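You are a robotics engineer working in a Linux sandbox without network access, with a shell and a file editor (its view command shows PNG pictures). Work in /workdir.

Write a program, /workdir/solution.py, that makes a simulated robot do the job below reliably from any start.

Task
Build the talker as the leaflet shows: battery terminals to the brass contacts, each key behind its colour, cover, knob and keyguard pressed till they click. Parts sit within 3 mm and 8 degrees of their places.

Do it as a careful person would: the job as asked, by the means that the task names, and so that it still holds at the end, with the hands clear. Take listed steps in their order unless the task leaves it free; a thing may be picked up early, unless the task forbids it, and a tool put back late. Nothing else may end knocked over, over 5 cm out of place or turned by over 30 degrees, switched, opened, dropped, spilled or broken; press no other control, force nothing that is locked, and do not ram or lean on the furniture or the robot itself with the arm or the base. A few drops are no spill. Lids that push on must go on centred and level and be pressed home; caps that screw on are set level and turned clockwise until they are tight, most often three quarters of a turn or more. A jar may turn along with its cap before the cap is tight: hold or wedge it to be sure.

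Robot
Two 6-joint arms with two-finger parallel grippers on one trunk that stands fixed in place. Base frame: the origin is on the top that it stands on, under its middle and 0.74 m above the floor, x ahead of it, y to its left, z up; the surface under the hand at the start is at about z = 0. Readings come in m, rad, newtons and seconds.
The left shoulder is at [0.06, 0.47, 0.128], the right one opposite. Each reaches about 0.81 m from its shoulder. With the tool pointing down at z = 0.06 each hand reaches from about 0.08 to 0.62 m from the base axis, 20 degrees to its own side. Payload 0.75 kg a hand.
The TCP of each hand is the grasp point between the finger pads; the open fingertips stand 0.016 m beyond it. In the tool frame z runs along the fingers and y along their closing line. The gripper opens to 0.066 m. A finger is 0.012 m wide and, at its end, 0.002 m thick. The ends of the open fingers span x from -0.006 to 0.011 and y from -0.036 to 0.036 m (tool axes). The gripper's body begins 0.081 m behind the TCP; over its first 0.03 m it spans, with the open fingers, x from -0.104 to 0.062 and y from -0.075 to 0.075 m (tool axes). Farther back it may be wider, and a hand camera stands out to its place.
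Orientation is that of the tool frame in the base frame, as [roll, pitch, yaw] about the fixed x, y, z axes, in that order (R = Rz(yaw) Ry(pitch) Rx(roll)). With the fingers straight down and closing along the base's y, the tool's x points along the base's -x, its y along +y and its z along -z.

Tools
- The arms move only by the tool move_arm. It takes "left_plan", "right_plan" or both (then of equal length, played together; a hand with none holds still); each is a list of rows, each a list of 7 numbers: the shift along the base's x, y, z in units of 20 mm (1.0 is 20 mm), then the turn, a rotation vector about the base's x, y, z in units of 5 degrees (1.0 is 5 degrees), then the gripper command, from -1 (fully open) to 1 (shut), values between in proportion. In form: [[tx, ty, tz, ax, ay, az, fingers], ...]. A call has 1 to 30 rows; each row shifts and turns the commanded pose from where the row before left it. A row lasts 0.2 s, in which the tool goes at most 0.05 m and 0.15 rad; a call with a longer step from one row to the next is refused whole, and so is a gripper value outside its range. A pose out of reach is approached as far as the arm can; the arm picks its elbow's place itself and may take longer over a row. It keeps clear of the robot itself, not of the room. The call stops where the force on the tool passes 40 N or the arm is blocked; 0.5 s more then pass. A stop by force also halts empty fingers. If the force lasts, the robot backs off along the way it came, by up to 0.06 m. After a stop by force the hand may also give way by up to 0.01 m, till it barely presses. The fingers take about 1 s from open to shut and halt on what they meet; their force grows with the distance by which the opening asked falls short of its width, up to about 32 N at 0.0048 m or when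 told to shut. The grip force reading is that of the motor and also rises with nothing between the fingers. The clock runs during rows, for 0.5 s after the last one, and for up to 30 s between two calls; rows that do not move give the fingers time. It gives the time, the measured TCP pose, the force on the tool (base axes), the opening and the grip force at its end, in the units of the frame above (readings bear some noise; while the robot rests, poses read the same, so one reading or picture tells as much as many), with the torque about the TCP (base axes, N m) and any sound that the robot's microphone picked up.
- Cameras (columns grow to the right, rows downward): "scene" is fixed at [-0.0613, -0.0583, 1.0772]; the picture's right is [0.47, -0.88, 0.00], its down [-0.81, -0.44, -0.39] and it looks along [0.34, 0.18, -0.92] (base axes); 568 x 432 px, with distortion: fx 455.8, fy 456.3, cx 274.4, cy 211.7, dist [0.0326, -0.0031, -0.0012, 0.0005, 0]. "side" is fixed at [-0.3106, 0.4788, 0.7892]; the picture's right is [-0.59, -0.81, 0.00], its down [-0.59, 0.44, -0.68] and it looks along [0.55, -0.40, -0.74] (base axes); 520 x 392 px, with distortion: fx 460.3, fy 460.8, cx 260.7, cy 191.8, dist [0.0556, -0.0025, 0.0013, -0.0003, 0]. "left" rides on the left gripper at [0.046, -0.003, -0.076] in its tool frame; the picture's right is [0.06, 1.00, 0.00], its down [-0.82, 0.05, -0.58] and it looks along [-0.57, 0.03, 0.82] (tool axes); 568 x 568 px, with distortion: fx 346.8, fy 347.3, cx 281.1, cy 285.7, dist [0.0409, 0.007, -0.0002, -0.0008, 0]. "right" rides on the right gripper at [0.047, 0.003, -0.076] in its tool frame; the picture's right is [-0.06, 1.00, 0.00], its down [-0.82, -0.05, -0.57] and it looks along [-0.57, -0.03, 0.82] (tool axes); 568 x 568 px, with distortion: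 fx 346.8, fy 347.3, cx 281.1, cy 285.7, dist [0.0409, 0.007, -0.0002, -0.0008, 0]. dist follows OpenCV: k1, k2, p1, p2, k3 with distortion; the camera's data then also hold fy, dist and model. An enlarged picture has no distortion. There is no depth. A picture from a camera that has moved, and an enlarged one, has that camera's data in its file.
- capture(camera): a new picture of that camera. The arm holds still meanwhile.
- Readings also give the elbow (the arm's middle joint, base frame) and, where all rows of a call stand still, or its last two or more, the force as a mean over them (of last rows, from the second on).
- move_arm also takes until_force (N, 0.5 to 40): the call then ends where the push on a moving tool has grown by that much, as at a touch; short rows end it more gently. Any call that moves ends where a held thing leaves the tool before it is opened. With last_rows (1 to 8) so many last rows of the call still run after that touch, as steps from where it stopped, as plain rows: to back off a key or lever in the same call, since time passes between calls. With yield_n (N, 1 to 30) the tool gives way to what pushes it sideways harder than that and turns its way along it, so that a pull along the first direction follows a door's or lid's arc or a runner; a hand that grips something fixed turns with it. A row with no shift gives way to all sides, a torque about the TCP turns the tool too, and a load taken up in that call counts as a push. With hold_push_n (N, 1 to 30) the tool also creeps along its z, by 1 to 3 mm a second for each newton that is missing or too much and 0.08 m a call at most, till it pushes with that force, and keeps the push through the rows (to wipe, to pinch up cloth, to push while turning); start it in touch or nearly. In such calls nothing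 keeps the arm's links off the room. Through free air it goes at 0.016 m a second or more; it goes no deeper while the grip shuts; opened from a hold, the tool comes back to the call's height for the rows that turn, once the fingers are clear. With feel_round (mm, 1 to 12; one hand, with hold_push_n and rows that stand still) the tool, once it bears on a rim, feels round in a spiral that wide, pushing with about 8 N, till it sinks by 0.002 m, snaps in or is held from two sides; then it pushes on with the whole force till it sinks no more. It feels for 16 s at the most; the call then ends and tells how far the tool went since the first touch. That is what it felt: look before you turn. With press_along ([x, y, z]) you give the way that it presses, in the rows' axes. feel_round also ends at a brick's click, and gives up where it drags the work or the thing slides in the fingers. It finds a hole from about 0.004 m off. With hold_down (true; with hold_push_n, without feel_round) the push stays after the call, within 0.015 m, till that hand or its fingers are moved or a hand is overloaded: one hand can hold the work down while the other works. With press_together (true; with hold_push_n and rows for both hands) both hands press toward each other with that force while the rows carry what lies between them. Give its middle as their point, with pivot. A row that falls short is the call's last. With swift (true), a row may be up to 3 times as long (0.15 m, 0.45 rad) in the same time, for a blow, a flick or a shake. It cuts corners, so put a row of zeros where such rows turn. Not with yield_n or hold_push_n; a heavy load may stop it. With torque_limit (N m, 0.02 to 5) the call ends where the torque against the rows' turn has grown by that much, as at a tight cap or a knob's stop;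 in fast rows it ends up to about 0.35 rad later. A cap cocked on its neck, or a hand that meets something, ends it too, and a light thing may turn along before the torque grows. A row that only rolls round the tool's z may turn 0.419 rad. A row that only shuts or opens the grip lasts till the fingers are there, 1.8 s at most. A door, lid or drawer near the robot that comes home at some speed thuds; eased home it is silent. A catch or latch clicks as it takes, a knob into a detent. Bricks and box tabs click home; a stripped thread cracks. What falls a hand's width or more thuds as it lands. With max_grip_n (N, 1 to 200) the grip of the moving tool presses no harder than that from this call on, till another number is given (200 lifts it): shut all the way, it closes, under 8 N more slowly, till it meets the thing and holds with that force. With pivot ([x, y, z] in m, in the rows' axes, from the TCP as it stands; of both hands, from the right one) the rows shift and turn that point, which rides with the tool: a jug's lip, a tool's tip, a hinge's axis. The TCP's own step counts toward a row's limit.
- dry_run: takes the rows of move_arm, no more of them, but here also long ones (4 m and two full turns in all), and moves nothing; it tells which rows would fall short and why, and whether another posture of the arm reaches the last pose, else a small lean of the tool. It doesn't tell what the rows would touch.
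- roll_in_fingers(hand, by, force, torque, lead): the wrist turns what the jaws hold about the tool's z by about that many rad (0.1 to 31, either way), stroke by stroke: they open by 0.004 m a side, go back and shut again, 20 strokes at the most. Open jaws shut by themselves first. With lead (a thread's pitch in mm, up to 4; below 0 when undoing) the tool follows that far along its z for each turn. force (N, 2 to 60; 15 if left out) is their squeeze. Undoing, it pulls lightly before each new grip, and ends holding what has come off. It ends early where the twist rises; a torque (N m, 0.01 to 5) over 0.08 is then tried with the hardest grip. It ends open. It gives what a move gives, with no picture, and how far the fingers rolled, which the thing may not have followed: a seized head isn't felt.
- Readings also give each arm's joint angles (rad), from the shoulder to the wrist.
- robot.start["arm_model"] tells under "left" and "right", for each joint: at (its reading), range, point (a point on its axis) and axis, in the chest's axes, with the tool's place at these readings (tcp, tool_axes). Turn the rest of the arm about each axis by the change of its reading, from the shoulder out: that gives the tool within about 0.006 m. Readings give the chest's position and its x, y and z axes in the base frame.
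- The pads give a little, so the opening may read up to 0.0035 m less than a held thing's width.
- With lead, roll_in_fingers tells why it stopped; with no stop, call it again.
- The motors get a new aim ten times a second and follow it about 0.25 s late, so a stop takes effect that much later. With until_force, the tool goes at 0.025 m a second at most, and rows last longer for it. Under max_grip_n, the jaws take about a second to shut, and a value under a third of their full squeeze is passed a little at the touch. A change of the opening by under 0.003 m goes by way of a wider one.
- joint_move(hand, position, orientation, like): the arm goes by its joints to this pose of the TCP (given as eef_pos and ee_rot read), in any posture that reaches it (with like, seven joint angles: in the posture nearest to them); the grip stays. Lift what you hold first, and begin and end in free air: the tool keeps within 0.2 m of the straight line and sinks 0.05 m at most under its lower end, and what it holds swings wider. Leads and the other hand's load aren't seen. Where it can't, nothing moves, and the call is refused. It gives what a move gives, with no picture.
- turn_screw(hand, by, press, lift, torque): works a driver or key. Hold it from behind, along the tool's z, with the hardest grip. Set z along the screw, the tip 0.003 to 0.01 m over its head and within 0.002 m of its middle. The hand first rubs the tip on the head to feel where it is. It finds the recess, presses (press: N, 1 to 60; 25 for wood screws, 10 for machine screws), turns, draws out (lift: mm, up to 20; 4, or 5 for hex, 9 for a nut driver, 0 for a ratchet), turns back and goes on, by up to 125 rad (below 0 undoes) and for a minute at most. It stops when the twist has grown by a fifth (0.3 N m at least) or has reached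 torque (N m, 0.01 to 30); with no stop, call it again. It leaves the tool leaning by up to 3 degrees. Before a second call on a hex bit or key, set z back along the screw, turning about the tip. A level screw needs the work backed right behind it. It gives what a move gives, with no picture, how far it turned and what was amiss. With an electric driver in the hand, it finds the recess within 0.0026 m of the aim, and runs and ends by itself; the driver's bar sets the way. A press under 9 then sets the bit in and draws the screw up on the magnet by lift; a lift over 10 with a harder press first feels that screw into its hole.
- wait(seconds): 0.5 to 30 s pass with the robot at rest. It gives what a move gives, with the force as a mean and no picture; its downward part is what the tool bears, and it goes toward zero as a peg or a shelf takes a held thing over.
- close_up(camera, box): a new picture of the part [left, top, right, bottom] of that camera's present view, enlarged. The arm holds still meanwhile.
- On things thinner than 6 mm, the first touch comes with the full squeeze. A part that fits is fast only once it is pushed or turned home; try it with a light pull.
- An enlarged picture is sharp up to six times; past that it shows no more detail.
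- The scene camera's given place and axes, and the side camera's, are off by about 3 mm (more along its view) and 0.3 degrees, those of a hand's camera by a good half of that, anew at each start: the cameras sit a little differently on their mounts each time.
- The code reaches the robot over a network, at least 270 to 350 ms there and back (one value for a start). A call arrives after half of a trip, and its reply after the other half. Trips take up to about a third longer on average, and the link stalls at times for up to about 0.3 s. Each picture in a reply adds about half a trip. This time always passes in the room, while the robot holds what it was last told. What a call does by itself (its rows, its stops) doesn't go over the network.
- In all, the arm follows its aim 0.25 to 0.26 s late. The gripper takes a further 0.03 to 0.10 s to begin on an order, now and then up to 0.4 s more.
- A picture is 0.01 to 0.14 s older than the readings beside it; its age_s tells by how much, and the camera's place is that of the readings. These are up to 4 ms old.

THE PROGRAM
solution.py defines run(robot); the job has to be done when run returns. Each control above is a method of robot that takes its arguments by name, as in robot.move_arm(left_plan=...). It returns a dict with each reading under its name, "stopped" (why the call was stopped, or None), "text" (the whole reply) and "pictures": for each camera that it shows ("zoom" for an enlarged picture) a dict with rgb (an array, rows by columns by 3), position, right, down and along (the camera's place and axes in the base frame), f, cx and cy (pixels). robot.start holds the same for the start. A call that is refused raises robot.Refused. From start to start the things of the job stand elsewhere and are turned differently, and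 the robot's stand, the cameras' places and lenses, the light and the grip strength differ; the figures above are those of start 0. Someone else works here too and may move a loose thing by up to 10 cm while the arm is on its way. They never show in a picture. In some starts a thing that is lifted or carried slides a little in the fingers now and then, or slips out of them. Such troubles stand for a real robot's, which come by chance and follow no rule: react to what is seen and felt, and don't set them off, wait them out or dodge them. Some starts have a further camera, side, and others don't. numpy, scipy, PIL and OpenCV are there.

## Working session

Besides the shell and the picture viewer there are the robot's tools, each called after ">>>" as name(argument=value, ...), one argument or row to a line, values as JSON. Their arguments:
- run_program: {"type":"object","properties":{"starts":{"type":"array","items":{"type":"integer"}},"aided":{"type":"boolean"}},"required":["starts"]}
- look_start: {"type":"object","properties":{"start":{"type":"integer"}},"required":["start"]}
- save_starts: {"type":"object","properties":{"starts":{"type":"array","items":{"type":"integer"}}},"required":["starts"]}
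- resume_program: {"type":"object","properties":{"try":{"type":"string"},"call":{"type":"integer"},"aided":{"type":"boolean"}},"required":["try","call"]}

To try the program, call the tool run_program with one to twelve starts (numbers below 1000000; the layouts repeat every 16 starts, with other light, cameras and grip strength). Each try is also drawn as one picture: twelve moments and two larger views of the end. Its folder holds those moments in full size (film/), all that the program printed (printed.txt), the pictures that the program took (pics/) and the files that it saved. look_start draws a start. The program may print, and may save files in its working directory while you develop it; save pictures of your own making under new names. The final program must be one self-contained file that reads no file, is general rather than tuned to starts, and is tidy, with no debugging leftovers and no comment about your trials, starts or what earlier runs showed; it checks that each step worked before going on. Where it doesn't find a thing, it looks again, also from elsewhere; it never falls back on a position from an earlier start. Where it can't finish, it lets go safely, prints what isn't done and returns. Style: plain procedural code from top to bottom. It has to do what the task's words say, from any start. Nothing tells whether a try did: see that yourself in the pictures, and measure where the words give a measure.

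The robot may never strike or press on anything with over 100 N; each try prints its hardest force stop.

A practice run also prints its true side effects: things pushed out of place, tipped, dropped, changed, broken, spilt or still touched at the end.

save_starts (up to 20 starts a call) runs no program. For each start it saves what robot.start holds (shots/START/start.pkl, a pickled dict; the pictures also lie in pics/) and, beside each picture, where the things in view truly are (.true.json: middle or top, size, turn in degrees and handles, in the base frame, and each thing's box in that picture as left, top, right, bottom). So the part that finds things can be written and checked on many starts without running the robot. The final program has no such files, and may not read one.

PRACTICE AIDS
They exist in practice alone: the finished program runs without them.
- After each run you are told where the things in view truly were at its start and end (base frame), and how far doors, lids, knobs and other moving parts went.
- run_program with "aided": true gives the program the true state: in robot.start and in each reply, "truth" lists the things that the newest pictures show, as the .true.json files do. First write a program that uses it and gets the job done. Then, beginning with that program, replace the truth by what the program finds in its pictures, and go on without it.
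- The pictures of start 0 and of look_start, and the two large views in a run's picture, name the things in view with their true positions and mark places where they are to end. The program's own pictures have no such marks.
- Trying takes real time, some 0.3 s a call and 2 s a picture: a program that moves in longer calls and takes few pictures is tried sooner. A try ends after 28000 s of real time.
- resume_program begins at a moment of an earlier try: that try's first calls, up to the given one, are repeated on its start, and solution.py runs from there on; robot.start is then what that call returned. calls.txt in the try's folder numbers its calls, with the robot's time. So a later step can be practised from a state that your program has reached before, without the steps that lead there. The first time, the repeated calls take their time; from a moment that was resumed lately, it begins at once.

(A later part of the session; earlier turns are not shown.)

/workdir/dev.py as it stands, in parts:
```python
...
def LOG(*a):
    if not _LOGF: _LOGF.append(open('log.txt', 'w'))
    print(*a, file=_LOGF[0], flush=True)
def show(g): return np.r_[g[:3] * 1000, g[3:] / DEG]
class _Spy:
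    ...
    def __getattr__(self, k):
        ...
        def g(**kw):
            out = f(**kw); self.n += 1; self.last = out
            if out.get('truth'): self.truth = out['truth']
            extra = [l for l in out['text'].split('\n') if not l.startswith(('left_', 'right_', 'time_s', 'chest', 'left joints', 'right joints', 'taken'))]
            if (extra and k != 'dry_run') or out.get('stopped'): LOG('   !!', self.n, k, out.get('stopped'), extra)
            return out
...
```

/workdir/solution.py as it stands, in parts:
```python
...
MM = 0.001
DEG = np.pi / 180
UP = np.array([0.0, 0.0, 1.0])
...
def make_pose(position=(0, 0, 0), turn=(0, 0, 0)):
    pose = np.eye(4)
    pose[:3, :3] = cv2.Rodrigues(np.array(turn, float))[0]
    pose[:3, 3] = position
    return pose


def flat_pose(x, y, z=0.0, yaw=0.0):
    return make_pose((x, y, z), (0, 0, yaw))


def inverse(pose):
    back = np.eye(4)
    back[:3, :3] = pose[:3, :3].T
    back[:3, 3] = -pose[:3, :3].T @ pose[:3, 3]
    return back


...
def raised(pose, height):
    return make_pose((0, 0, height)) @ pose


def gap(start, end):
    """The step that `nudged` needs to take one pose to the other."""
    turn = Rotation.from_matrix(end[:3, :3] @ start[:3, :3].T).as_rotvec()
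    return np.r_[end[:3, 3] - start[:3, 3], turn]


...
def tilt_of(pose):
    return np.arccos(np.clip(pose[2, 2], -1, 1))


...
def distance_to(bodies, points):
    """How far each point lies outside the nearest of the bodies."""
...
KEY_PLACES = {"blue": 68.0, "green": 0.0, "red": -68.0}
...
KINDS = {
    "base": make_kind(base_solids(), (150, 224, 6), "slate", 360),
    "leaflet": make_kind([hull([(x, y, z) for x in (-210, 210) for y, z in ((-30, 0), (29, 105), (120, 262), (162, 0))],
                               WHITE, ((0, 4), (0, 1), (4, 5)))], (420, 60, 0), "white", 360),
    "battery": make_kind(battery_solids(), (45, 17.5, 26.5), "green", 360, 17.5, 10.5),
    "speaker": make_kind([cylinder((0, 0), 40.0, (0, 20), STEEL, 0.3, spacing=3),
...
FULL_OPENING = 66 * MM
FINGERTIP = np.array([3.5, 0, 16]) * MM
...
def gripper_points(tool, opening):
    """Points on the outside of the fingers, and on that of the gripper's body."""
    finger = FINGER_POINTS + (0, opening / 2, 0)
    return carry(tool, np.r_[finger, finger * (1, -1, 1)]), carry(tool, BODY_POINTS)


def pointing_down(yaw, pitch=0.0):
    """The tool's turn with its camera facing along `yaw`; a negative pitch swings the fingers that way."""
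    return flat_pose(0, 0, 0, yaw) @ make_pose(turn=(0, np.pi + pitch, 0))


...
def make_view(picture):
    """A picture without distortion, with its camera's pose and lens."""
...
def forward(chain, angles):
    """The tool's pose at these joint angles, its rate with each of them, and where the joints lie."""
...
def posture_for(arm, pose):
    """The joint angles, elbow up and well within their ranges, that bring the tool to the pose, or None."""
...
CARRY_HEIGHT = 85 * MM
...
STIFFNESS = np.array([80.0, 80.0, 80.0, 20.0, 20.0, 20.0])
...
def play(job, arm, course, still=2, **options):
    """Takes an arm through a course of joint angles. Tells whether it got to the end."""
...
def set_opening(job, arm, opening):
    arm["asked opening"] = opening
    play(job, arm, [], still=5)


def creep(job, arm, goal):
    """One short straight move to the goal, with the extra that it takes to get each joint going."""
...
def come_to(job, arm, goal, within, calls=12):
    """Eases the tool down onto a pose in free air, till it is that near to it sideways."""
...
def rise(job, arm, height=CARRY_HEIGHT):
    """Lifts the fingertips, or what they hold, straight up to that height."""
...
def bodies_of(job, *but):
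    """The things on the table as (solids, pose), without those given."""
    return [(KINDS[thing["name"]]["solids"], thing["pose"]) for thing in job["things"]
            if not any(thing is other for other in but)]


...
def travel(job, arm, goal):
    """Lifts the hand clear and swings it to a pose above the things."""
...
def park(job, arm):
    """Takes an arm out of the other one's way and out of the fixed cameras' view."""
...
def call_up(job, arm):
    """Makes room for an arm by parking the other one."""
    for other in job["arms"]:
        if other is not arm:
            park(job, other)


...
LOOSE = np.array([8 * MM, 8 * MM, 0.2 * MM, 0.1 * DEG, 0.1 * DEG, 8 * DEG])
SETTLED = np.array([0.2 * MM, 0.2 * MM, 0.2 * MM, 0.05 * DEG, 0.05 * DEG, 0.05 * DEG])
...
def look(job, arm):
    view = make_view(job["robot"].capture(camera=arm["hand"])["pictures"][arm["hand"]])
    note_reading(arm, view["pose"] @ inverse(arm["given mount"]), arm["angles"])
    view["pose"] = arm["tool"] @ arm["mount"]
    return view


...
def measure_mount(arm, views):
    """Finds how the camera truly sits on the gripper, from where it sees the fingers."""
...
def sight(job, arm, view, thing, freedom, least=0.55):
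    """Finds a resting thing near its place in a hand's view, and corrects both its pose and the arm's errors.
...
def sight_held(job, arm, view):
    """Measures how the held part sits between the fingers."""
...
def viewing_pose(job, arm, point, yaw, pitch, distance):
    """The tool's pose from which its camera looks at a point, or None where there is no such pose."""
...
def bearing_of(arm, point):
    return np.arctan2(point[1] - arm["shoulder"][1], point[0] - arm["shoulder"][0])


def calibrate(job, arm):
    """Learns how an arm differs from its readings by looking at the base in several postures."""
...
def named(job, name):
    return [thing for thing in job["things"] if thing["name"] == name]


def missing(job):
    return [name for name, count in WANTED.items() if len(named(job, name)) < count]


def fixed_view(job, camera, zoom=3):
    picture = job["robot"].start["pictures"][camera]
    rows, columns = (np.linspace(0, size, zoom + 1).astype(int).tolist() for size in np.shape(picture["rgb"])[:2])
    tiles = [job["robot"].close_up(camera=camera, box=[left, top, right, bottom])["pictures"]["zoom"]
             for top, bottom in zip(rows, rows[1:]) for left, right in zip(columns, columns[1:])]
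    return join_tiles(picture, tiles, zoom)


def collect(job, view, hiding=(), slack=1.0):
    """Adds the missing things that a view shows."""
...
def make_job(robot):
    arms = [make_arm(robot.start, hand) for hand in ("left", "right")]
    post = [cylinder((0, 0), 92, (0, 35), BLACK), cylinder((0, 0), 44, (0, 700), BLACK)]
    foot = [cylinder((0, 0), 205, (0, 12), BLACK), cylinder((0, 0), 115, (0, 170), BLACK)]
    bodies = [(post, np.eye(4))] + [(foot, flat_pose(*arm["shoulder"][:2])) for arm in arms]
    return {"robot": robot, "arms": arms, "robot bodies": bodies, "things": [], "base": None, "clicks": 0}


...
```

```bash
cd /workdir && cut -c1-170 runs/011_start3/log.txt | sed 's/  */ /g' | grep -v "^ travel\|^sd" | head -60;  grep "^ travel\|^sd" runs/011_start3/log.txt | sed 's/  */ /g' | head -24; tail -3 runs/011_start3/log.txt
```

```text
mount 1.0 [ 2.1 0.3 -1.7 0.0 -0.1 -0.1]
mount 1.0 [-0.7 0.5 -0.5 -0.0 -0.0 0.1]
 !! 6 close_up None ['3.04 times; it has an f, cx and cy of its own']
 !! 7 close_up None ['3.01 times; it has an f, cx and cy of its own']
 !! 8 close_up None ['3.03 times; it has an f, cx and cy of its own']
 !! 9 close_up None ['3.02 times; it has an f, cx and cy of its own']
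 !! 10 close_up None ['3.01 times; it has an f, cx and cy of its own']
 !! 11 close_up None ['3.02 times; it has an f, cx and cy of its own']
 !! 12 close_up None ['3.03 times; it has an f, cx and cy of its own']
 !! 13 close_up None ['3.01 times; it has an f, cx and cy of its own']
 !! 14 close_up None ['3.03 times; it has an f, cx and cy of its own']
missing []
 sight 16 base True m 0.93 n 1142 tool [ 3.4 4.0 -3.7 0.5 -0.1 1.4] thing [-0.0 0.0 0.0 -0.0] rest [ 0.1 -0.1 -0.0 -0.0 -0.0 -0.0]
 sight 18 base True m 0.90 n 1198 tool [ 0.3 -0.1 -2.3 -0.2 0.1 -0.3] thing [ 0.0 -0.0 0.0 0.0] rest [-0.0 -0.0 0.0 0.0 -0.0 0.0]
 sight 20 base True m 0.97 n 1142 tool [ 1.4 0.7 0.2 0.1 -0.0 -0.0] thing [-0.0 -0.0 0.0 0.0] rest [-0.0 -0.0 -0.0 -0.0 0.0 0.0]
 sight 23 base True m 0.91 n 900 tool [ 0.5 -0.4 -0.0 0.0 0.3 0.1] thing [ 0.0 -0.0 0.0 -0.0] rest [ 0.0 -0.0 0.1 -0.0 -0.0 0.0]
 sight 25 base True m 0.93 n 808 tool [-0.0 0.4 0.3 -0.1 -0.0 0.0] thing [-0.0 -0.0 0.0 0.0] rest [ 0.0 0.0 -0.1 0.1 -0.0 0.0]
 sight 27 blue key True m 0.98 n 154 tool [ 0.1 0.7 2.0 0.1 -0.0 0.0] thing [-0.1 0.9 0.0 0.1] rest [ 0.3 0.7 -2.9 0.3 -0.3 -0.0]
 sight 29 blue key True m 0.94 n 167 tool [ 0.5 0.4 1.5 0.2 0.0 -0.0] thing [1.7 0.3 0.0 0.0] rest [-0.9 0.7 -1.6 -0.1 -0.2 0.0]
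 sight 32 blue key True m 0.98 n 149 tool [0.0 0.1 0.7 0.1 0.1 0.0] thing [-0.6 1.3 0.0 0.0] rest [ 0.3 0.0 -1.1 -0.1 -0.2 0.0]
 sight 34 green key True m 0.97 n 148 tool [-0.1 -0.0 0.2 0.0 0.1 0.0] thing [ 1.9 1.2 0.0 -0.1] rest [ 0.1 0.1 -0.5 -0.1 -0.2 0.0]
 sight 36 green key True m 0.95 n 161 tool [-0.1 0.0 -0.1 0.1 0.1 0.0] thing [ 0.5 -1.1 0.0 -0.1] rest [ 0.0 -0.1 0.1 -0.2 -0.1 0.0]
 sight 39 green key True m 0.93 n 145 tool [ 0.1 -0.1 0.2 0.0 0.1 -0.0] thing [-0.2 0.7 0.0 0.0] rest [ 0.1 -0.0 -0.3 -0.1 -0.2 0.0]
 sight 41 red key True m 0.97 n 148 tool [-0.2 -0.2 0.9 -0.1 0.1 0.0] thing [1.2 1.2 0.0 0.0] rest [ 0.3 0.5 -2.0 0.2 -0.2 0.0]
 sight 43 red key True m 0.98 n 169 tool [-0.1 0.2 0.6 0.1 0.0 -0.0] thing [ 0.5 -1.1 0.0 -0.1] rest [-0.4 0.6 -1.0 -0.1 -0.0 0.0]
 sight 46 red key True m 0.97 n 152 tool [-0.1 -0.1 0.6 0.0 0.2 0.0] thing [0.2 1.9 0.0 0.1] rest [ 0.3 -0.1 -1.1 -0.0 -0.3 0.0]
 sight 48 keyguard True m 0.96 n 269 tool [ 0.1 0.0 -0.7 -0.0 0.1 0.0] thing [ 2.2 0.1 0.0 -0.1] rest [-0.2 -0.1 0.9 0.0 -0.1 0.0]
 sight 50 keyguard True m 0.98 n 296 tool [-0.0 -0.1 -0.5 -0.0 -0.2 0.1] thing [ 0.3 -1.9 0.0 0.1] rest [ 0.1 -0.4 0.6 -0.0 0.2 -0.0]
 sight 53 keyguard True m 0.97 n 248 tool [ 0.1 -0.1 -0.2 -0.1 0.0 -0.0] thing [-0.4 2.1 0.0 -0.0] rest [-0.1 0.1 0.3 0.1 -0.0 0.0]
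 sight 56 base True m 0.96 n 1249 tool [ 3.0 3.3 -3.5 -1.0 1.2 1.5] thing [-0.0 -0.0 0.0 0.0] rest [ 0.1 0.0 0.1 0.0 -0.0 -0.0]
 sight 58 base True m 0.92 n 1280 tool [ 0.9 -0.0 -0.1 -0.0 0.1 0.2] thing [-0.0 0.0 0.0 -0.0] rest [-0.1 0.1 0.1 -0.0 -0.0 -0.0]
 sight 60 base True m 0.93 n 971 tool [-0.4 0.2 -0.3 -0.0 0.2 -0.2] thing [ 0.0 -0.0 0.0 0.0] rest [ 0.0 0.0 0.1 -0.0 0.0 0.0]
 sight 63 base True m 0.97 n 1141 tool [-0.2 1.0 -0.1 -0.3 -0.0 0.1] thing [ 0.0 -0.0 0.0 -0.0] rest [-0.0 0.0 0.1 0.1 0.0 -0.0]
 sight 65 base True m 0.93 n 953 tool [-0.2 -0.2 -0.0 0.1 -0.1 -0.0] thing [0.0 0.0 0.0 0.0] rest [-0.0 0.0 0.0 -0.0 0.1 0.0]
 sight 67 cover True m 0.79 n 185 tool [ 0.6 -0.2 1.9 -0.1 -0.1 0.0] thing [0.1 0.7 0.0 0.1] rest [ 0.5 -0.2 -2.0 -0.1 -0.2 0.0]
 sight 69 cover True m 0.82 n 185 tool [ 0.1 -0.1 0.5 0.1 -0.0 0.0] thing [-0.4 -0.9 0.0 -0.5] rest [ 0.3 0.4 -0.7 -0.2 -0.0 -0.0]
 sight 72 cover True m 0.99 n 185 tool [-0.0 -0.0 0.7 0.1 -0.0 0.0] thing [1.4 1.3 0.0 0.4] rest [-0.0 -0.3 -0.9 -0.2 -0.0 -0.0]
 sight 74 speaker True m 0.94 n 131 tool [ 0.1 -0.0 0.9 -0.1 0.1 -0.0] thing [ 0.2 -0.3 0.0 -0.0] rest [ 0.1 -0.7 -2.6 0.3 -0.2 0.0]
 sight 76 switch True m 0.99 n 139 tool [ 0.0 -0.0 0.2 0.0 -0.0 -0.0] thing [ 0.2 -0.2 0.0 -0.5] rest [ 0.3 -0.6 -2.5 -0.4 -0.0 -0.0]
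 sight 78 switch True m 0.92 n 120 tool [-0.0 -0.0 0.2 0.0 -0.0 -0.0] thing [ 0.9 -0.1 0.0 0.2] rest [-0.5 -0.5 -2.3 -0.2 0.3 0.0]
 sight 80 switch True m 0.99 n 142 tool [ 0.0 -0.0 0.2 0.0 0.0 0.0] thing [ 0.4 -0.2 0.0 -0.7] rest [ 0.3 -0.3 -1.7 -0.4 -0.4 -0.0]
 sight 82 switch True m 0.99 n 136 tool [ 0.1 -0.0 0.5 -0.0 0.1 -0.0] thing [-0.5 -0.6 0.0 -0.3] rest [ 1.5 0.7 -2.2 0.2 -0.8 0.0]
 sight 85 switch True m 0.98 n 111 tool [-0.0 -0.0 0.1 0.0 0.0 -0.0] thing [1.0 0.3 0.0 0.1] rest [-0.1 -0.2 -0.7 -0.2 -0.0 -0.0]
 creep 86 dz 8.1 z 101.3 miss [ 0.8 -0.9 -0.3 0.1 -0.0 0.2] F [ 1.0 -1.6 -8.2]
 sight 88 switch True m 0.98 n 113 tool [-0.0 0.0 0.2 0.1 0.0 -0.0] thing [ 0.4 -0.5 0.0 -0.2] rest [ 0.3 -0.3 -1.6 -0.3 -0.1 -0.0]
 sight 90 switch True m 0.98 n 139 tool [ 0.1 0.0 0.4 -0.0 0.1 -0.0] thing [-0.6 -0.4 0.0 -0.3] rest [ 1.2 0.4 -1.8 0.1 -0.5 -0.0]
 sight 93 switch True m 0.98 n 134 tool [-0.1 -0.0 0.1 0.0 -0.0 -0.0] thing [1.0 0.3 0.0 0.4] rest [-0.1 -0.1 -0.6 -0.2 0.1 -0.0]
 sight 95 knob True m 0.98 n 100 tool [-0.0 -0.0 -0.3 0.1 0.1 -0.0] thing [ 0.7 -0.2 0.0 -0.0] rest [-0.4 0.2 1.7 -0.3 -0.7 -0.0]
 sight 97 knob True m 0.98 n 109 tool [ 0.0 0.0 0.2 -0.0 -0.0 0.0] thing [-0.3 -0.4 0.0 -0.0] rest [ 0.3 0.3 -0.6 0.1 -0.1 0.0]
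 sight 100 knob True m 0.96 n 97 tool [-0.0 -0.1 -0.3 0.1 -0.0 -0.0] thing [0.5 0.4 0.0 0.0] rest [ 0.1 0.3 1.1 -0.5 0.0 -0.0]
 creep 101 dz 7.2 z 101.6 miss [-0.9 -0.4 -0.7 0.2 0.1 0.2] F [ 1.9 -0.3 -7.5]
 sight 103 battery True m 0.61 n 77 tool [ 0.1 0.1 0.0 -0.0 0.0 0.0] thing [-1.1 -1.3 0.0 -2.7] rest [ 0.0 -0.1 -0.2 0.2 -0.3 0.0]
 sight 105 battery True m 0.56 n 67 tool [-0.0 -0.1 -0.1 0.2 0.2 -0.0] thing [ 1.2 -0.1 0.0 -0.9] rest [ 0.1 0.1 0.4 -1.2 -1.0 -0.0]
 travel 2 right [ 300.0 -489.9 278.1] miss [-1.3 1.5 -7.9 -1.1 -0.2 -0.0] q [-0.1 -0.4 1.7 0.0 1.8 -0.1] t 5
 travel 4 left [300.0 490.1 278.1] miss [ 0.1 0.0 1.4 0.5 -0.4 -0.0] q [-0.1 -0.4 1.8 0.0 1.7 -0.1] t 8
 travel 15 right [275.3 -68.0 191.9] miss [ 3.7 -2.2 10.8 0.6 -0.6 -0.1] q [ 1.1 0.1 1.6 0.0 1.1 -0.0] t 41
 travel 17 right [ 214.3 -183.7 184.3] miss [ 2.7 2.5 -4.5 -0.6 0.4 0.0] q [ 1.1 -0.5 2.4 -0.0 0.6 0.0] t 46
 travel 19 right [272.1 19.0 150.3] miss [ 0.5 -2.0 13.4 1.9 0.7 -0.3] q [ 1.2 0.6 1.0 -0.2 1.5 1.2] t 51
 travel 22 right [348.7 -15.3 150.3] miss [ 0.1 1.9 -1.6 0.8 -1.3 -0.1] q [ 0.9 0.6 0.9 0.2 1.6 -1.2] t 58
 travel 24 right [313.4 4.2 116.6] miss [ 0.0 0.7 6.0 1.8 0.6 -0.3] q [ 1.1 0.6 1.0 -0.0 1.4 0.0] t 63
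 travel 26 right [ 147.7 -222.0 108.4] miss [ 1.0 0.1 -18.1 -1.4 0.3 0.0] q [ 1.2 -0.3 2.2 -0.0 1.2 0.0] t 67
sd [1.1 1.2 1.7 0.3 0.2 0.2]
 travel 28 right [ 188.3 -242.8 107.3] miss [-0.9 0.8 1.4 0.7 -2.0 -0.2] q [ 0.8 -0.2 2.3 0.4 1.2 -1.8] t 72
sd [1.6 1.5 1.5 0.4 0.4 0.3]
 travel 31 right [ 142.4 -216.9 98.7] miss [ 0.3 1.7 -2.0 -0.1 0.4 -0.2] q [ 1.3 -0.2 2.3 -0.0 1.1 1.3] t 80
sd [1.5 1.6 1.3 0.4 0.4 0.3]
 travel 33 right [ 204.5 -338.8 108.4] miss [ 0.8 -0.5 -3.2 -0.5 -1.4 0.1] q [ 0.7 -0.5 2.4 0.0 1.2 -0.0] t 83
sd [2.0 1.3 1.2 0.4 0.4 0.3]
 travel 35 right [ 230.6 -376.2 107.3] miss [-0.2 0.3 2.0 -0.5 -2.0 -0.1] q [ 0.1 -0.4 2.5 0.4 1.2 -1.9] t 88
sd [2.3 1.6 1.2 0.4 0.5 0.4]
 travel 38 right [ 202.2 -331.8 98.7] miss [-0.5 0.2 -1.5 -0.6 1.0 -0.1] q [ 0.8 -0.5 2.5 -0.0 1.1 1.3] t 95
sd [2.2 1.8 1.2 0.5 0.5 0.4]
 travel 40 right [ 285.6 -187.0 108.4] miss [-0.9 2.0 8.9 0.5 -2.0 0.1] q [0.9 0.1 1.9 0.0 1.2 0.0] t 101
sd [1.7 1.5 1.2 0.4 0.4 0.5]
 travel 42 right [ 317.1 -220.0 107.3] miss [ 0.6 -1.7 -0.6 -0.3 -0.7 -0.0] q [ 0.6 0.1 2.0 0.4 1.2 -1.7] t 109
sd [1.9 1.7 1.1 0.4 0.4 0.5]
 travel 45 right [ 282.3 -180.4 98.7] miss [-1.3 1.1 1.8 3.3 -1.5 -1.0] q [ 0.9 0.1 1.9 -0.0 1.2 1.3] t 119
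 travel 104 left [147.7 183.6  97.8] miss [-1.4 -1.8 -0.5 -0.6 -0.6 -0.2] q [ 1.3 -0.1  2.1 -0.0  1.1 -1.2] t 251
sd [2.1 2.2 1.4 0.5 0.5 0.6]
  sight 105 battery True m 0.56 n 67 tool [-0.0 -0.1 -0.1  0.2  0.2 -0.0] thing [ 1.2 -0.1  0.0 -0.9] rest [ 0.1  0.1  0.4 -1.2 -1.0 -0.0]
```

```bash
cd /workdir && cat > src/g_planning.py <<'E'
# ---------------------------------------------------------------- choosing grasps

PAD = FINGERTIP - (0, 0, 5 * MM)
PITCHES = (0, -10, 10, -20, 20, -30, 30)


def grasp_on(kind, yaw, pitch):
    """The tool's pose in the frame of a part that it holds."""
    return make_pose((0, 0, kind["tips"] + 5 * MM)) @ pointing_down(yaw, pitch) @ make_pose(-PAD)


def approach_opening(kind):
    return min(kind["width"] + 14 * MM, FULL_OPENING)


def awkwardness(job, arm, tool, opening, bodies):
    """How badly a pose of the tool suits the arm and the room around it; infinite where it will not do."""
    fingers, body = gripper_points(tool, opening)
    finger_room = distance_to(bodies, fingers).min()
    body_room = min(distance_to(bodies, body).min(), body[:, 2].min())
    if finger_room < MM or body_room < 12 * MM:
        return np.inf
    postures = [posture_for(arm, raised(tool, lift)) for lift in (0, CARRY_HEIGHT + 25 * MM - tool[2, 3])]
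    if postures[0] is None or postures[1] is None:
        return np.inf
    strains = [(8 * MM - finger_room) / (4 * MM), (35 * MM - body_room) / (12 * MM), (1.0 - postures[0][2]) / 0.2,
               (postures[0][2] - 2.4) / 0.25, abs(postures[0][5]) / 3.5, abs(postures[0][3]) / 0.8]
    return (np.maximum(strains, 0) ** 2).sum()


def grasp_costs(job, arm, thing, pose, pitch, spare=()):
    """The awkwardness of holding a part at this pose, for each way round that the fingers can take it."""
    kind = KINDS[thing["name"]]
    yaws = np.arange(0, 359 * DEG, min(kind["symmetry"], np.pi) or 15 * DEG)
    if np.linalg.norm(pose[:2, 3] - arm["shoulder"][:2]) > arm["length"] + 0.2 * abs(np.sin(pitch)):
        return yaws, np.full(len(yaws), np.inf)
    bodies = [body for body in bodies_of(job, thing, *spare) + job["robot bodies"]
              if distance_to([body], pose[None, :3, 3] + 0.08 * UP)[0] < 0.22]
    tools = [pose @ grasp_on(kind, yaw, pitch) for yaw in yaws]
    return yaws, np.array([awkwardness(job, arm, tool, approach_opening(kind), bodies) for tool in tools])


def plan_carry(job, thing, start, end, spare=()):
    """The easiest way for one hand to take a part from one pose to another, or to one that looks the same."""
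    kind, best = KINDS[thing["name"]], {"cost": np.inf}
    for pitch in np.array(PITCHES) * DEG:
        leaning = (pitch / (17 * DEG)) ** 2
        for arm in job["arms"] if leaning < best["cost"] else ():
            yaws, taking = grasp_costs(job, arm, thing, start, pitch)
            if taking.min() + leaning >= best["cost"]:
                continue
            costs = leaning + taking[:, None] + grasp_costs(job, arm, thing, end, pitch, spare)[1]
            if kind["symmetry"] > np.pi:
                costs[~np.eye(len(yaws), dtype=bool)] = np.inf
            first, second = np.unravel_index(costs.argmin(), costs.shape)
            if costs.min() < best["cost"]:
                best = {"cost": costs.min(), "arm": arm, "grasp": grasp_on(kind, yaws[first], pitch),
                        "turn": flat_pose(0, 0, 0, yaws[second] - yaws[first])}
    return best


E
cat > src/h_steps.py <<'E'
# ---------------------------------------------------------------- taking, seating and pressing

def pick(job, arm, thing, grasp):
    """Takes a part from the table. Tells whether the hand holds it."""
    kind = KINDS[thing["name"]]
    call_up(job, arm)
    arm["asked opening"] = FULL_OPENING
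    travel(job, arm, raised(thing["pose"] @ grasp, CARRY_HEIGHT - kind["tips"]))
    if not sight(job, arm, look(job, arm), thing, LOOSE, 0.45):
        return False
    arm["asked opening"] = approach_opening(kind)
    come_to(job, arm, raised(thing["pose"] @ grasp, 26 * MM), 3 * MM)
    if not sight(job, arm, look(job, arm), thing, LOOSE / 3, 0.45):
        return False
    come_to(job, arm, thing["pose"] @ grasp, 0.8 * MM, 6)
    set_opening(job, arm, 0)
    if abs(arm["opening"] - kind["width"] + 1.5 * MM) > 3.5 * MM:
        return False
    arm["held"], arm["hold"] = thing, inverse(arm["tool"]) @ thing["pose"]
    arm["hold"][1, 3] = 0
    rise(job, arm)
    return sight_held(job, arm, look(job, arm))


def set_down(job, arm, goal):
    """Lowers the tool along the upright line through the goal till something bears it.

    Gives how far above the goal it has stopped.
    """
    lost, height = 0.0, arm["tool"][2, 3] - goal[2, 3]
    for _ in range(20):
        creep(job, arm, raised(goal, height - 4 * MM))
        sunk, height = height - arm["tool"][2, 3] + goal[2, 3], arm["tool"][2, 3] - goal[2, 3]
        lost = max(0.0, lost + 3 * MM - sunk)
        if lost > 7 * MM or height < -15 * MM:
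            break
    return height


def press(job, arm, most):
    """Bears down where the tool stands, harder and harder, and eases off again."""
    start, clicks, pushed = arm["tool"], job["clicks"], np.zeros(6)
    for force in np.arange(5, most + 1, 5):
        push = -5 * forward(arm["chain"], arm["angles"])[1][2] / STIFFNESS
        pushed, before = pushed + push, arm["angles"]
        ok = play(job, arm, [arm["angles"] + push * share for share in (1 / 3, 2 / 3, 1)])
        pushed -= arm["angles"] - before
        LOG('   press', force, show(gap(start, arm["tool"])), arm["force"])
        if job["clicks"] > clicks or not ok:
            break
    play(job, arm, [arm["angles"] - pushed * share for share in np.linspace(0.2, 1, 5)])
    LOG('   eased', show(gap(start, arm["tool"])), arm["force"])
    return job["clicks"] > clicks


def place(job, arm, seat, entry, pressed=False):
    thing = arm["held"]
    kind = KINDS[thing["name"]]
    def goal(): return job["base"]["pose"] @ seat @ inverse(arm["hold"])
    travel(job, arm, raised(goal(), CARRY_HEIGHT - seat[2, 3]))
    view = look(job, arm)
    sight(job, arm, view, job["base"], SETTLED)
    sight_held(job, arm, view)
    come_to(job, arm, raised(goal(), entry + 10 * MM), 1.5 * MM)
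    view = look(job, arm)
    sight(job, arm, view, job["base"], SETTLED)
    sight_held(job, arm, view)
    come_to(job, arm, raised(goal(), entry + 2 * MM), 0.5 * MM)
    left = set_down(job, arm, goal())
    view = look(job, arm)
    sight(job, arm, view, job["base"], SETTLED)
    sight_held(job, arm, view)
    LOG('SET', thing["name"], round(left * 1000, 1), show(gap(job["base"]["pose"] @ seat, thing["pose"])))
    if pressed:
        press(job, arm, 30)
    arm["held"] = None
    set_opening(job, arm, min(kind["width"] + 9 * MM, FULL_OPENING))
    rise(job, arm)
    thing["pose"] = job["base"]["pose"] @ seat


E
cat > exp8.py <<'E'
def run(robot):
    job = make_job(robot)
    for arm in job["arms"][::-1]:
        park(job, arm)
        f = measure_mount(arm, [make_view(robot.start["pictures"][arm["hand"]])])
    collect(job, fixed_view(job, "scene"))
    LOG('missing', missing(job))
    job["base"] = named(job, "base")[0]
    for arm in job["arms"][::-1]:
        calibrate(job, arm)
    S = lambda x, y, z, yaw=0: flat_pose(x * MM, y * MM, z * MM, yaw * DEG)
    steps = [("battery", S(42.3, 59.75, 6, -90), 20, 0), ("speaker", S(42.3, -18, 6), 6, 0), ("cover", S(42.3, 0, 6, -90), 18, 1), ("knob", S(42.3, -74, 41), 14, 1)]
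    steps += [("switch", S(-23.8, y, 6), 6, 0) for y in (-68, 68, 0)] + [(c + " key", S(-23.8, y, 22), 11, 0) for c, y in KEY_PLACES.items()] + [("keyguard", S(-23.8, 0, 6, -90), 20, 1)]
    for name, seat, entry, pressed in steps:
        thing = [t for t in named(job, name) if not t["fitted"]][0]
        plan = plan_carry(job, thing, thing["pose"], job["base"]["pose"] @ seat, named(job, "cover") if name == "keyguard" else ())
        arm = plan["arm"]
        LOG('PLAN', name, round(plan["cost"], 2), arm["hand"], round(tilt_of(plan["grasp"]) / DEG))
        if not pick(job, arm, thing, plan["grasp"]):
            LOG('pick failed', arm["opening"])
            if not arm["held"]: return
        place(job, arm, seat @ plan["turn"], entry * MM, pressed)
        thing["fitted"] = True
        p = thing["pose"][:3, 3]
        for turn, pitch, d in ((0, -20, 0.19), (80, -15, 0.18), (-70, -15, 0.18))[:1 if name in ("battery", "cover", "blue key", "green key") or (name == "switch" and seat[1, 3]) else 3]:
            pose = viewing_pose(job, arm, p, bearing_of(arm, p) + turn * DEG, pitch * DEG, d)
            if pose is None: continue
            arm["asked opening"] = FULL_OPENING
            travel(job, arm, pose)
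            view = look(job, arm)
            sight(job, arm, view, job["base"], SETTLED)
            sight(job, arm, view, thing, np.array([MM, MM, 3 * MM, .1 * DEG, .1 * DEG, 2 * DEG]))
E
sed -i "s/if (extra and k != 'dry_run')/if (extra and k not in ('dry_run', 'close_up'))/" dev.py
cat > mk.sh <<'E'
cd /workdir; cat src/*.py $1 dev.py > solution.py; python3 -c "import solution"; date
E
cat > lg.sh <<'E'
f=$1; shift; sed 's/  */ /g;s/\[ /[/g;s/-0\.0/0/g;s/\b0\.0\b/0/g' /workdir/runs/$f/log.txt
E
bash mk.sh exp8.py
```

```text
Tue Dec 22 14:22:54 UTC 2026
```

>>> run_program(
  starts=[3],
  aided=true,
)

```text
start 3: the program ran to its end; ended at 1049 s after 497 calls; force stops 3, the hardest at 41 N; side effects: none; picture: runs/012_start3/film.png
truly, at the start (base frame, m): block battery middle [0.14, 0.18, 0.013], turned -99.0 degrees; small speaker middle [0.138, 0.064, 0.01], turned -37.0 degrees; key switch middle [0.248, 0.278, 0.013], turned -62.0 degrees; blue key middle [0.144, -0.218, 0.013], turned -59.0 degrees; key switch middle [0.265, 0.209, 0.013], turned -18.0 degrees; green key middle [0.204, -0.336, 0.013], turned -69.0 degrees; key switch middle [0.194, 0.128, 0.013], turned -104.0 degrees; red key middle [0.284, -0.183, 0.013], turned -157.0 degrees; speaker cover middle [0.397, 0.326, 0.017], turned -96.0 degrees; volume knob middle [0.29, 0.336, 0.01], turned 135.0 degrees; keyguard middle [0.385, -0.263, 0.014], turned -95.0 degrees; talker base middle [0.317, 0.02, 0.028], turned -90.0 degrees; leaflet middle [0.587, -0.043, 0.133], turned -95.0 degrees
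truly, at the end (base frame, m): block battery middle [0.366, 0.092, 0.023], turned 90.0 degrees; small speaker middle [0.366, 0.015, 0.02], turned -66.0 degrees; key switch middle [0.301, 0.102, 0.023], turned -90.0 degrees; blue key middle [0.301, 0.103, 0.041], turned 76.0 degrees; key switch middle [0.3, 0.034, 0.023], turned -90.0 degrees; green key middle [0.301, 0.034, 0.041], turned -69.0 degrees; key switch middle [0.3, -0.034, 0.023], turned -90.0 degrees; red key middle [0.3, -0.034, 0.041], turned -173.0 degrees; speaker cover middle [0.372, 0.024, 0.036], turned -88.0 degrees; volume knob middle [0.381, -0.056, 0.069], turned -93.0 degrees; keyguard middle [0.3, 0.034, 0.024], turned -90.0 degrees; talker base middle [0.324, 0.034, 0.028], turned -90.0 degrees; leaflet middle [0.587, -0.043, 0.133], turned -95.0 degrees
```

```bash
cd /workdir; bash lg.sh 012_start3 | sed -n '/PLAN/,$p' | head -75
```

```text
PLAN battery 1.27 left 180
 travel 37 left [143.9 181.0 101.0] miss [-0.6 -1.2 2.3 -0.5 -0.6 -0.2] q [1.3 -0.1 2.1 0 1.1 -0.4] t 102
 sight 38 battery True m 0.78 n 67 tool [0.1 -0.4 1.3 -0.1 0 0] thing [-0.6 -1.5 0 -4.1] rest [-0.1 -3.1 -11.9 -0.9 0.3 0]
 creep 39 dz -33.7 z 66.2 miss [-0.5 0 0 0 -0.2 0.1] F [1.6 -0.7 5.2]
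 creep 40 dz -10.1 z 56.4 miss [-0.7 0.8 -0.3 0.1 0.2 0.2] F [0 -0.4 4.6]
 sight 41 battery True m 0.92 n 90 tool [0 -0.5 0.8 -0.1 0 0] thing [0.1 0.7 0 1.4] rest [-0.1 -1.3 -4.0 -1.0 0.4 0]
 creep 42 dz -21.9 z 34.1 miss [-1.6 -0.1 1.1 -0.1 -0.2 0.1] F [-0.5 -0.7 5.2]
 creep 43 dz -5.8 z 28.4 miss [-0.6 -1.2 -0.1 0 -0.2 0.1] F [1.7 -1.1 5.2]
 creep 44 dz -1.8 z 26.6 miss [0.2 0.2 0 0.2 0.2 -0.4] F [0.2 2.5 4.3]
 creep 46 dz 85.0 z 106.7 miss [1.9 -2.4 4.8 -0.3 -0.2 0.5] F [1.0 -0.8 -8.0]
 held 47 battery True m 0.79 n 64 [-1.0 -0.1 2.2 0 -0.5 -0.1] open 16.5
 creep 48 dz 7.1 z 114.9 miss [-1.1 1.7 -1.2 0.1 0 0] F [0.3 -1.5 -7.2]
 travel 50 left [362.6 87.2 113.7] miss [-0.5 2.6 4.9 -3.5 -2.4 0.3] q [0.9 0.6 1.2 0 1.5 2.5] t 128
 sight 51 base True m 0.83 n 338 tool [-0.2 0.4 -0.2 -0.3 -0.2 -0.1] thing [0 0 0 0] rest [0 0 0.1 0.1 0 0]
 held 51 battery True m 0.88 n 67 [-0.1 0 0.1 0.2 0.6 0] open 16.5
 creep 52 dz -31.1 z 72.2 miss [-0.3 0.6 5.2 -0.5 -0.1 -0.1] F [12.1 -14.5 -1.0]
 creep 53 dz -5.7 z 66.8 miss [1.1 0.1 -0.3 0 -0.3 -0.2] F [9.6 -14.0 -1.0]
 sight 54 base True m 0.82 n 244 tool [0.2 0 0 0 -0.1 0] thing [-0.1 0 0 0] rest [0 0 0 0 0.1 0]
 held 54 battery True m 0.88 n 65 [-0.3 0 0.2 0.1 -0.3 -0.1] open 16.5
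 creep 55 dz -7.4 z 61.8 miss [1.0 0.6 -2.3 0.3 0.1 0.1] F [3.2 -4.4 3.1]
 creep 56 dz -3.8 z 59.2 miss [-0.9 -0.9 -1.2 0.2 0.3 0.2] F [-2.3 3.3 1.7]
 creep 57 dz -2.0 z 56.6 miss [0.2 -0.7 0.5 0.1 -0.1 -0.2] F [-4.8 6.5 1.1]
 creep 58 dz 0.4 z 56.5 miss [0.2 -0.6 0.5 0.1 -0.1 -0.2] F [-5.3 8.3 0.3]
 creep 59 dz 0.5 z 56.1 miss [1.5 0 1.0 -0.5 0.3 0.3] F [-8.9 11.6 -1.6]
 creep 60 dz 1.0 z 56.2 miss [0.4 1.1 0.8 0.1 0.1 0.3] F [-3.6 3.7 0.8]
 creep 61 dz 0.8 z 56.5 miss [-0.2 -0.4 0.5 -0.1 -0.1 0] F [-0.6 -1.1 -5.4]
 creep 62 dz -4.0 z 53.5 miss [0.6 -0.8 -1.0 0 -0.1 0] F [3.0 -2.7 3.9]
 creep 63 dz -4.0 z 51.1 miss [0.3 0.3 -1.6 0.2 0 0] F [1.3 -1.0 3.9]
 creep 64 dz -4.0 z 46.1 miss [0.1 0.5 1.0 0.2 0.1 -0.1] F [0.6 -0.3 4.3]
 creep 65 dz -4.0 z 42.6 miss [-0.8 0 -0.5 0.2 0.1 -0.2] F [0.7 -2.6 4.5]
 creep 66 dz -4.0 z 41.3 miss [-0.5 0.7 -2.8 0.2 0.5 0.2] F [3.9 -4.7 9.6]
 creep 67 dz -4.0 z 41.0 miss [-0.4 0.9 -3.6 0.3 0.4 0.3] F [2.6 -3.6 11.7]
 creep 68 dz -4.0 z 40.4 miss [-0.2 1.0 -3.4 0.5 0.1 0.2] F [3.6 -5.1 11.2]
 creep 69 dz -4.0 z 36.9 miss [0.6 0.9 -0.5 0.2 -0.1 -0.1] F [2.2 -4.2 14.0]
 creep 70 dz -4.0 z 36.7 miss [0.4 1.2 -3.8 0.4 0 -0.3] F [0.2 -2.3 21.2]
 sight 71 base True m 0.86 n 166 tool [0.1 0.1 -0.1 -0.1 0 0] thing [0 0 0 0] rest [0 0 0.1 0.1 0 0]
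 held 71 battery True m 0.70 n 28 [1.0 0.5 -4.0 0.2 -3.2 0.1] open 16.5
SET battery 1.7 [-0.2 -2.0 5.5 2.7 -0.2 0.2]
 creep 73 dz 64.1 z 80.3 miss [1.2 -5.6 20.6 -2.3 -1.4 -0.4] F [-0.9 -0.3 -7.2]
 creep 74 dz 20.6 z 99.7 miss [-1.2 -0.1 1.2 0 -0.1 0] F [0.6 0 -7.2]
 travel 76 left [339.1 118.1 105.2] miss [-1.0 0.9 -7.3 -3.0 -4.9 0.6] q [0.9 0.2 1.7 0 1.0 0] t 173
 sight 77 base True m 0.86 n 735 tool [-0.3 -0.1 0.1 0 -0.2 0.1] thing [0 0 0 0] rest [0 0 -0.1 0 0.1 0]
 sight 77 battery True m 0.58 n 65 tool [0 0 0 0 0 0] thing [0.5 -0.1 2.2 -3.2] rest [0 0 -0.1 1.0 0 0]
PLAN speaker 1.16 left 180
 travel 78 left [141.8 64.4 101.0] miss [-0.6 -2.3 -2.9 0.3 0.1 0.1] q [1.4 0.2 1.7 0 1.2 0.1] t 180
 sight 79 speaker True m 0.93 n 129 tool [0.1 -0.1 0.7 -0.1 0 0] thing [-0.2 -0.4 0 0] rest [0.3 -0.9 -3.9 0.3 -0.1 0]
 creep 80 dz -38.6 z 68.7 miss [0.7 1.0 -2.9 0.5 0.4 0.3] F [-0.3 -1.5 4.4]
 creep 81 dz -13.6 z 54.9 miss [0.5 0.7 0.3 0.1 0 0.2] F [0.7 -1.2 5.3]
 creep 82 dz -3.9 z 50.5 miss [0.6 0.6 0.5 -0.2 -0.1 -0.1] F [-0.9 -1.3 4.3]
 sight 83 speaker True m 0.76 n 101 tool [0.1 -0.1 0.5 0 0 0] thing [0 -0.2 0 0] rest [0.2 -0.5 -1.6 -0.1 -0.4 0]
 creep 84 dz -18.9 z 29.1 miss [-0.8 -1.0 2.3 0 -0.1 -0.1] F [0.3 -1.8 4.5]
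 creep 85 dz -4.0 z 25.7 miss [-0.8 -1.2 -0.7 -0.2 -0.1 -0.1] F [-0.3 0.2 3.3]
 creep 86 dz -1.7 z 22.8 miss [-1.1 -0.9 1.2 -0.3 -0.1 -0.1] F [0.3 1.4 3.9]
 creep 87 dz 1.2 z 22.9 miss [0.4 0.2 1.1 -0.1 -0.1 -0.2] F [1.1 -5.6 -2.2]
 creep 89 dz 85.0 z 103.4 miss [0.3 1.4 4.7 -0.6 -0.2 0.1] F [0.8 -0.9 -6.7]
 held 90 speaker True m 0.86 n 93 [-2.2 0.1 2.0 -0.1 -2.8 0] open 38.2
 creep 91 dz 6.6 z 110.4 miss [-1.0 0.7 -0.3 0.1 0.2 0.2] F [0.6 -0.8 -7.1]
 travel 92 left [362.0 3.5 110.0] miss [-0.7 1.4 2.1 0.5 -2.1 0.1] q [1.0 0.9 0.5 0 1.8 -0.8] t 208
 sight 93 base True m 0.87 n 390 tool [0 -0.3 0.4 -0.1 -0.1 0.1] thing [0 0 0 0] rest [0 0 -0.1 0.1 0 0]
 held 93 speaker True m 0.85 n 91 [0 0 0 -0.3 0.2 0] open 38.2
 creep 94 dz -43.3 z 56.2 miss [0.2 -0.7 8.6 -0.7 -0.6 -0.1] F [14.9 -24.0 0.3]
 creep 95 dz -7.0 z 48.7 miss [0.7 0.2 0.5 -0.1 -0.1 0] F [14.0 -23.4 -0.2]
 sight 96 base True m 0.86 n 277 tool [-0.1 0.1 -0.1 0 -0.1 0] thing [0 0 0 0] rest [0 0 0.1 0 0 0]
 held 96 speaker True m 0.90 n 102 [-0.1 0.1 0 -0.2 0 0] open 38.2
 creep 97 dz -7.3 z 43.6 miss [0.3 0.3 -2.2 0.4 0 0] F [1.9 -3.3 1.3]
 creep 98 dz -3.7 z 43.6 miss [0 -1.2 -3.7 0.1 -0.1 0] F [-9.4 14.5 -1.6]
 creep 99 dz -3.7 z 41.8 miss [-1.1 0.5 -1.9 0.4 0.3 0.1] F [-7.5 13.5 -1.2]
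 creep 100 dz -2.4 z 40.5 miss [-0.1 0.6 -1.2 0.4 0.2 0] F [-0.4 1.3 2.0]
 creep 101 dz -1.5 z 37.6 miss [1.3 -0.8 1.4 -0.2 -0.2 0.1] F [-6.1 10.0 0.3]
 creep 102 dz 1.4 z 37.7 miss [-0.5 1.1 1.3 -0.3 0 -0.3] F [3.5 -6.1 3.6]
 creep 103 dz 1.3 z 33.7 miss [-0.4 -0.2 5.3 -0.3 -0.2 0.3] F [10.7 -16.9 0.1]
 creep 104 dz 5.3 z 34.4 miss [0 -1.3 4.6 -0.5 -0.3 -0.2] F [5.9 -8.1 -3.9]
 creep 105 dz 4.6 z 36.3 miss [0.8 -0.7 2.7 -0.4 -0.3 0.2] F [9.6 -15.4 -2.1]
 creep 106 dz 2.7 z 37.1 miss [0.6 -0.2 1.9 -0.3 -0.2 0.2] F [5.7 -8.9 -3.3]
 creep 107 dz 1.9 z 40.1 miss [-0.4 0 -1.1 -0.2 -0.1 -0.1] F [-1.2 2.4 -5.8]
```

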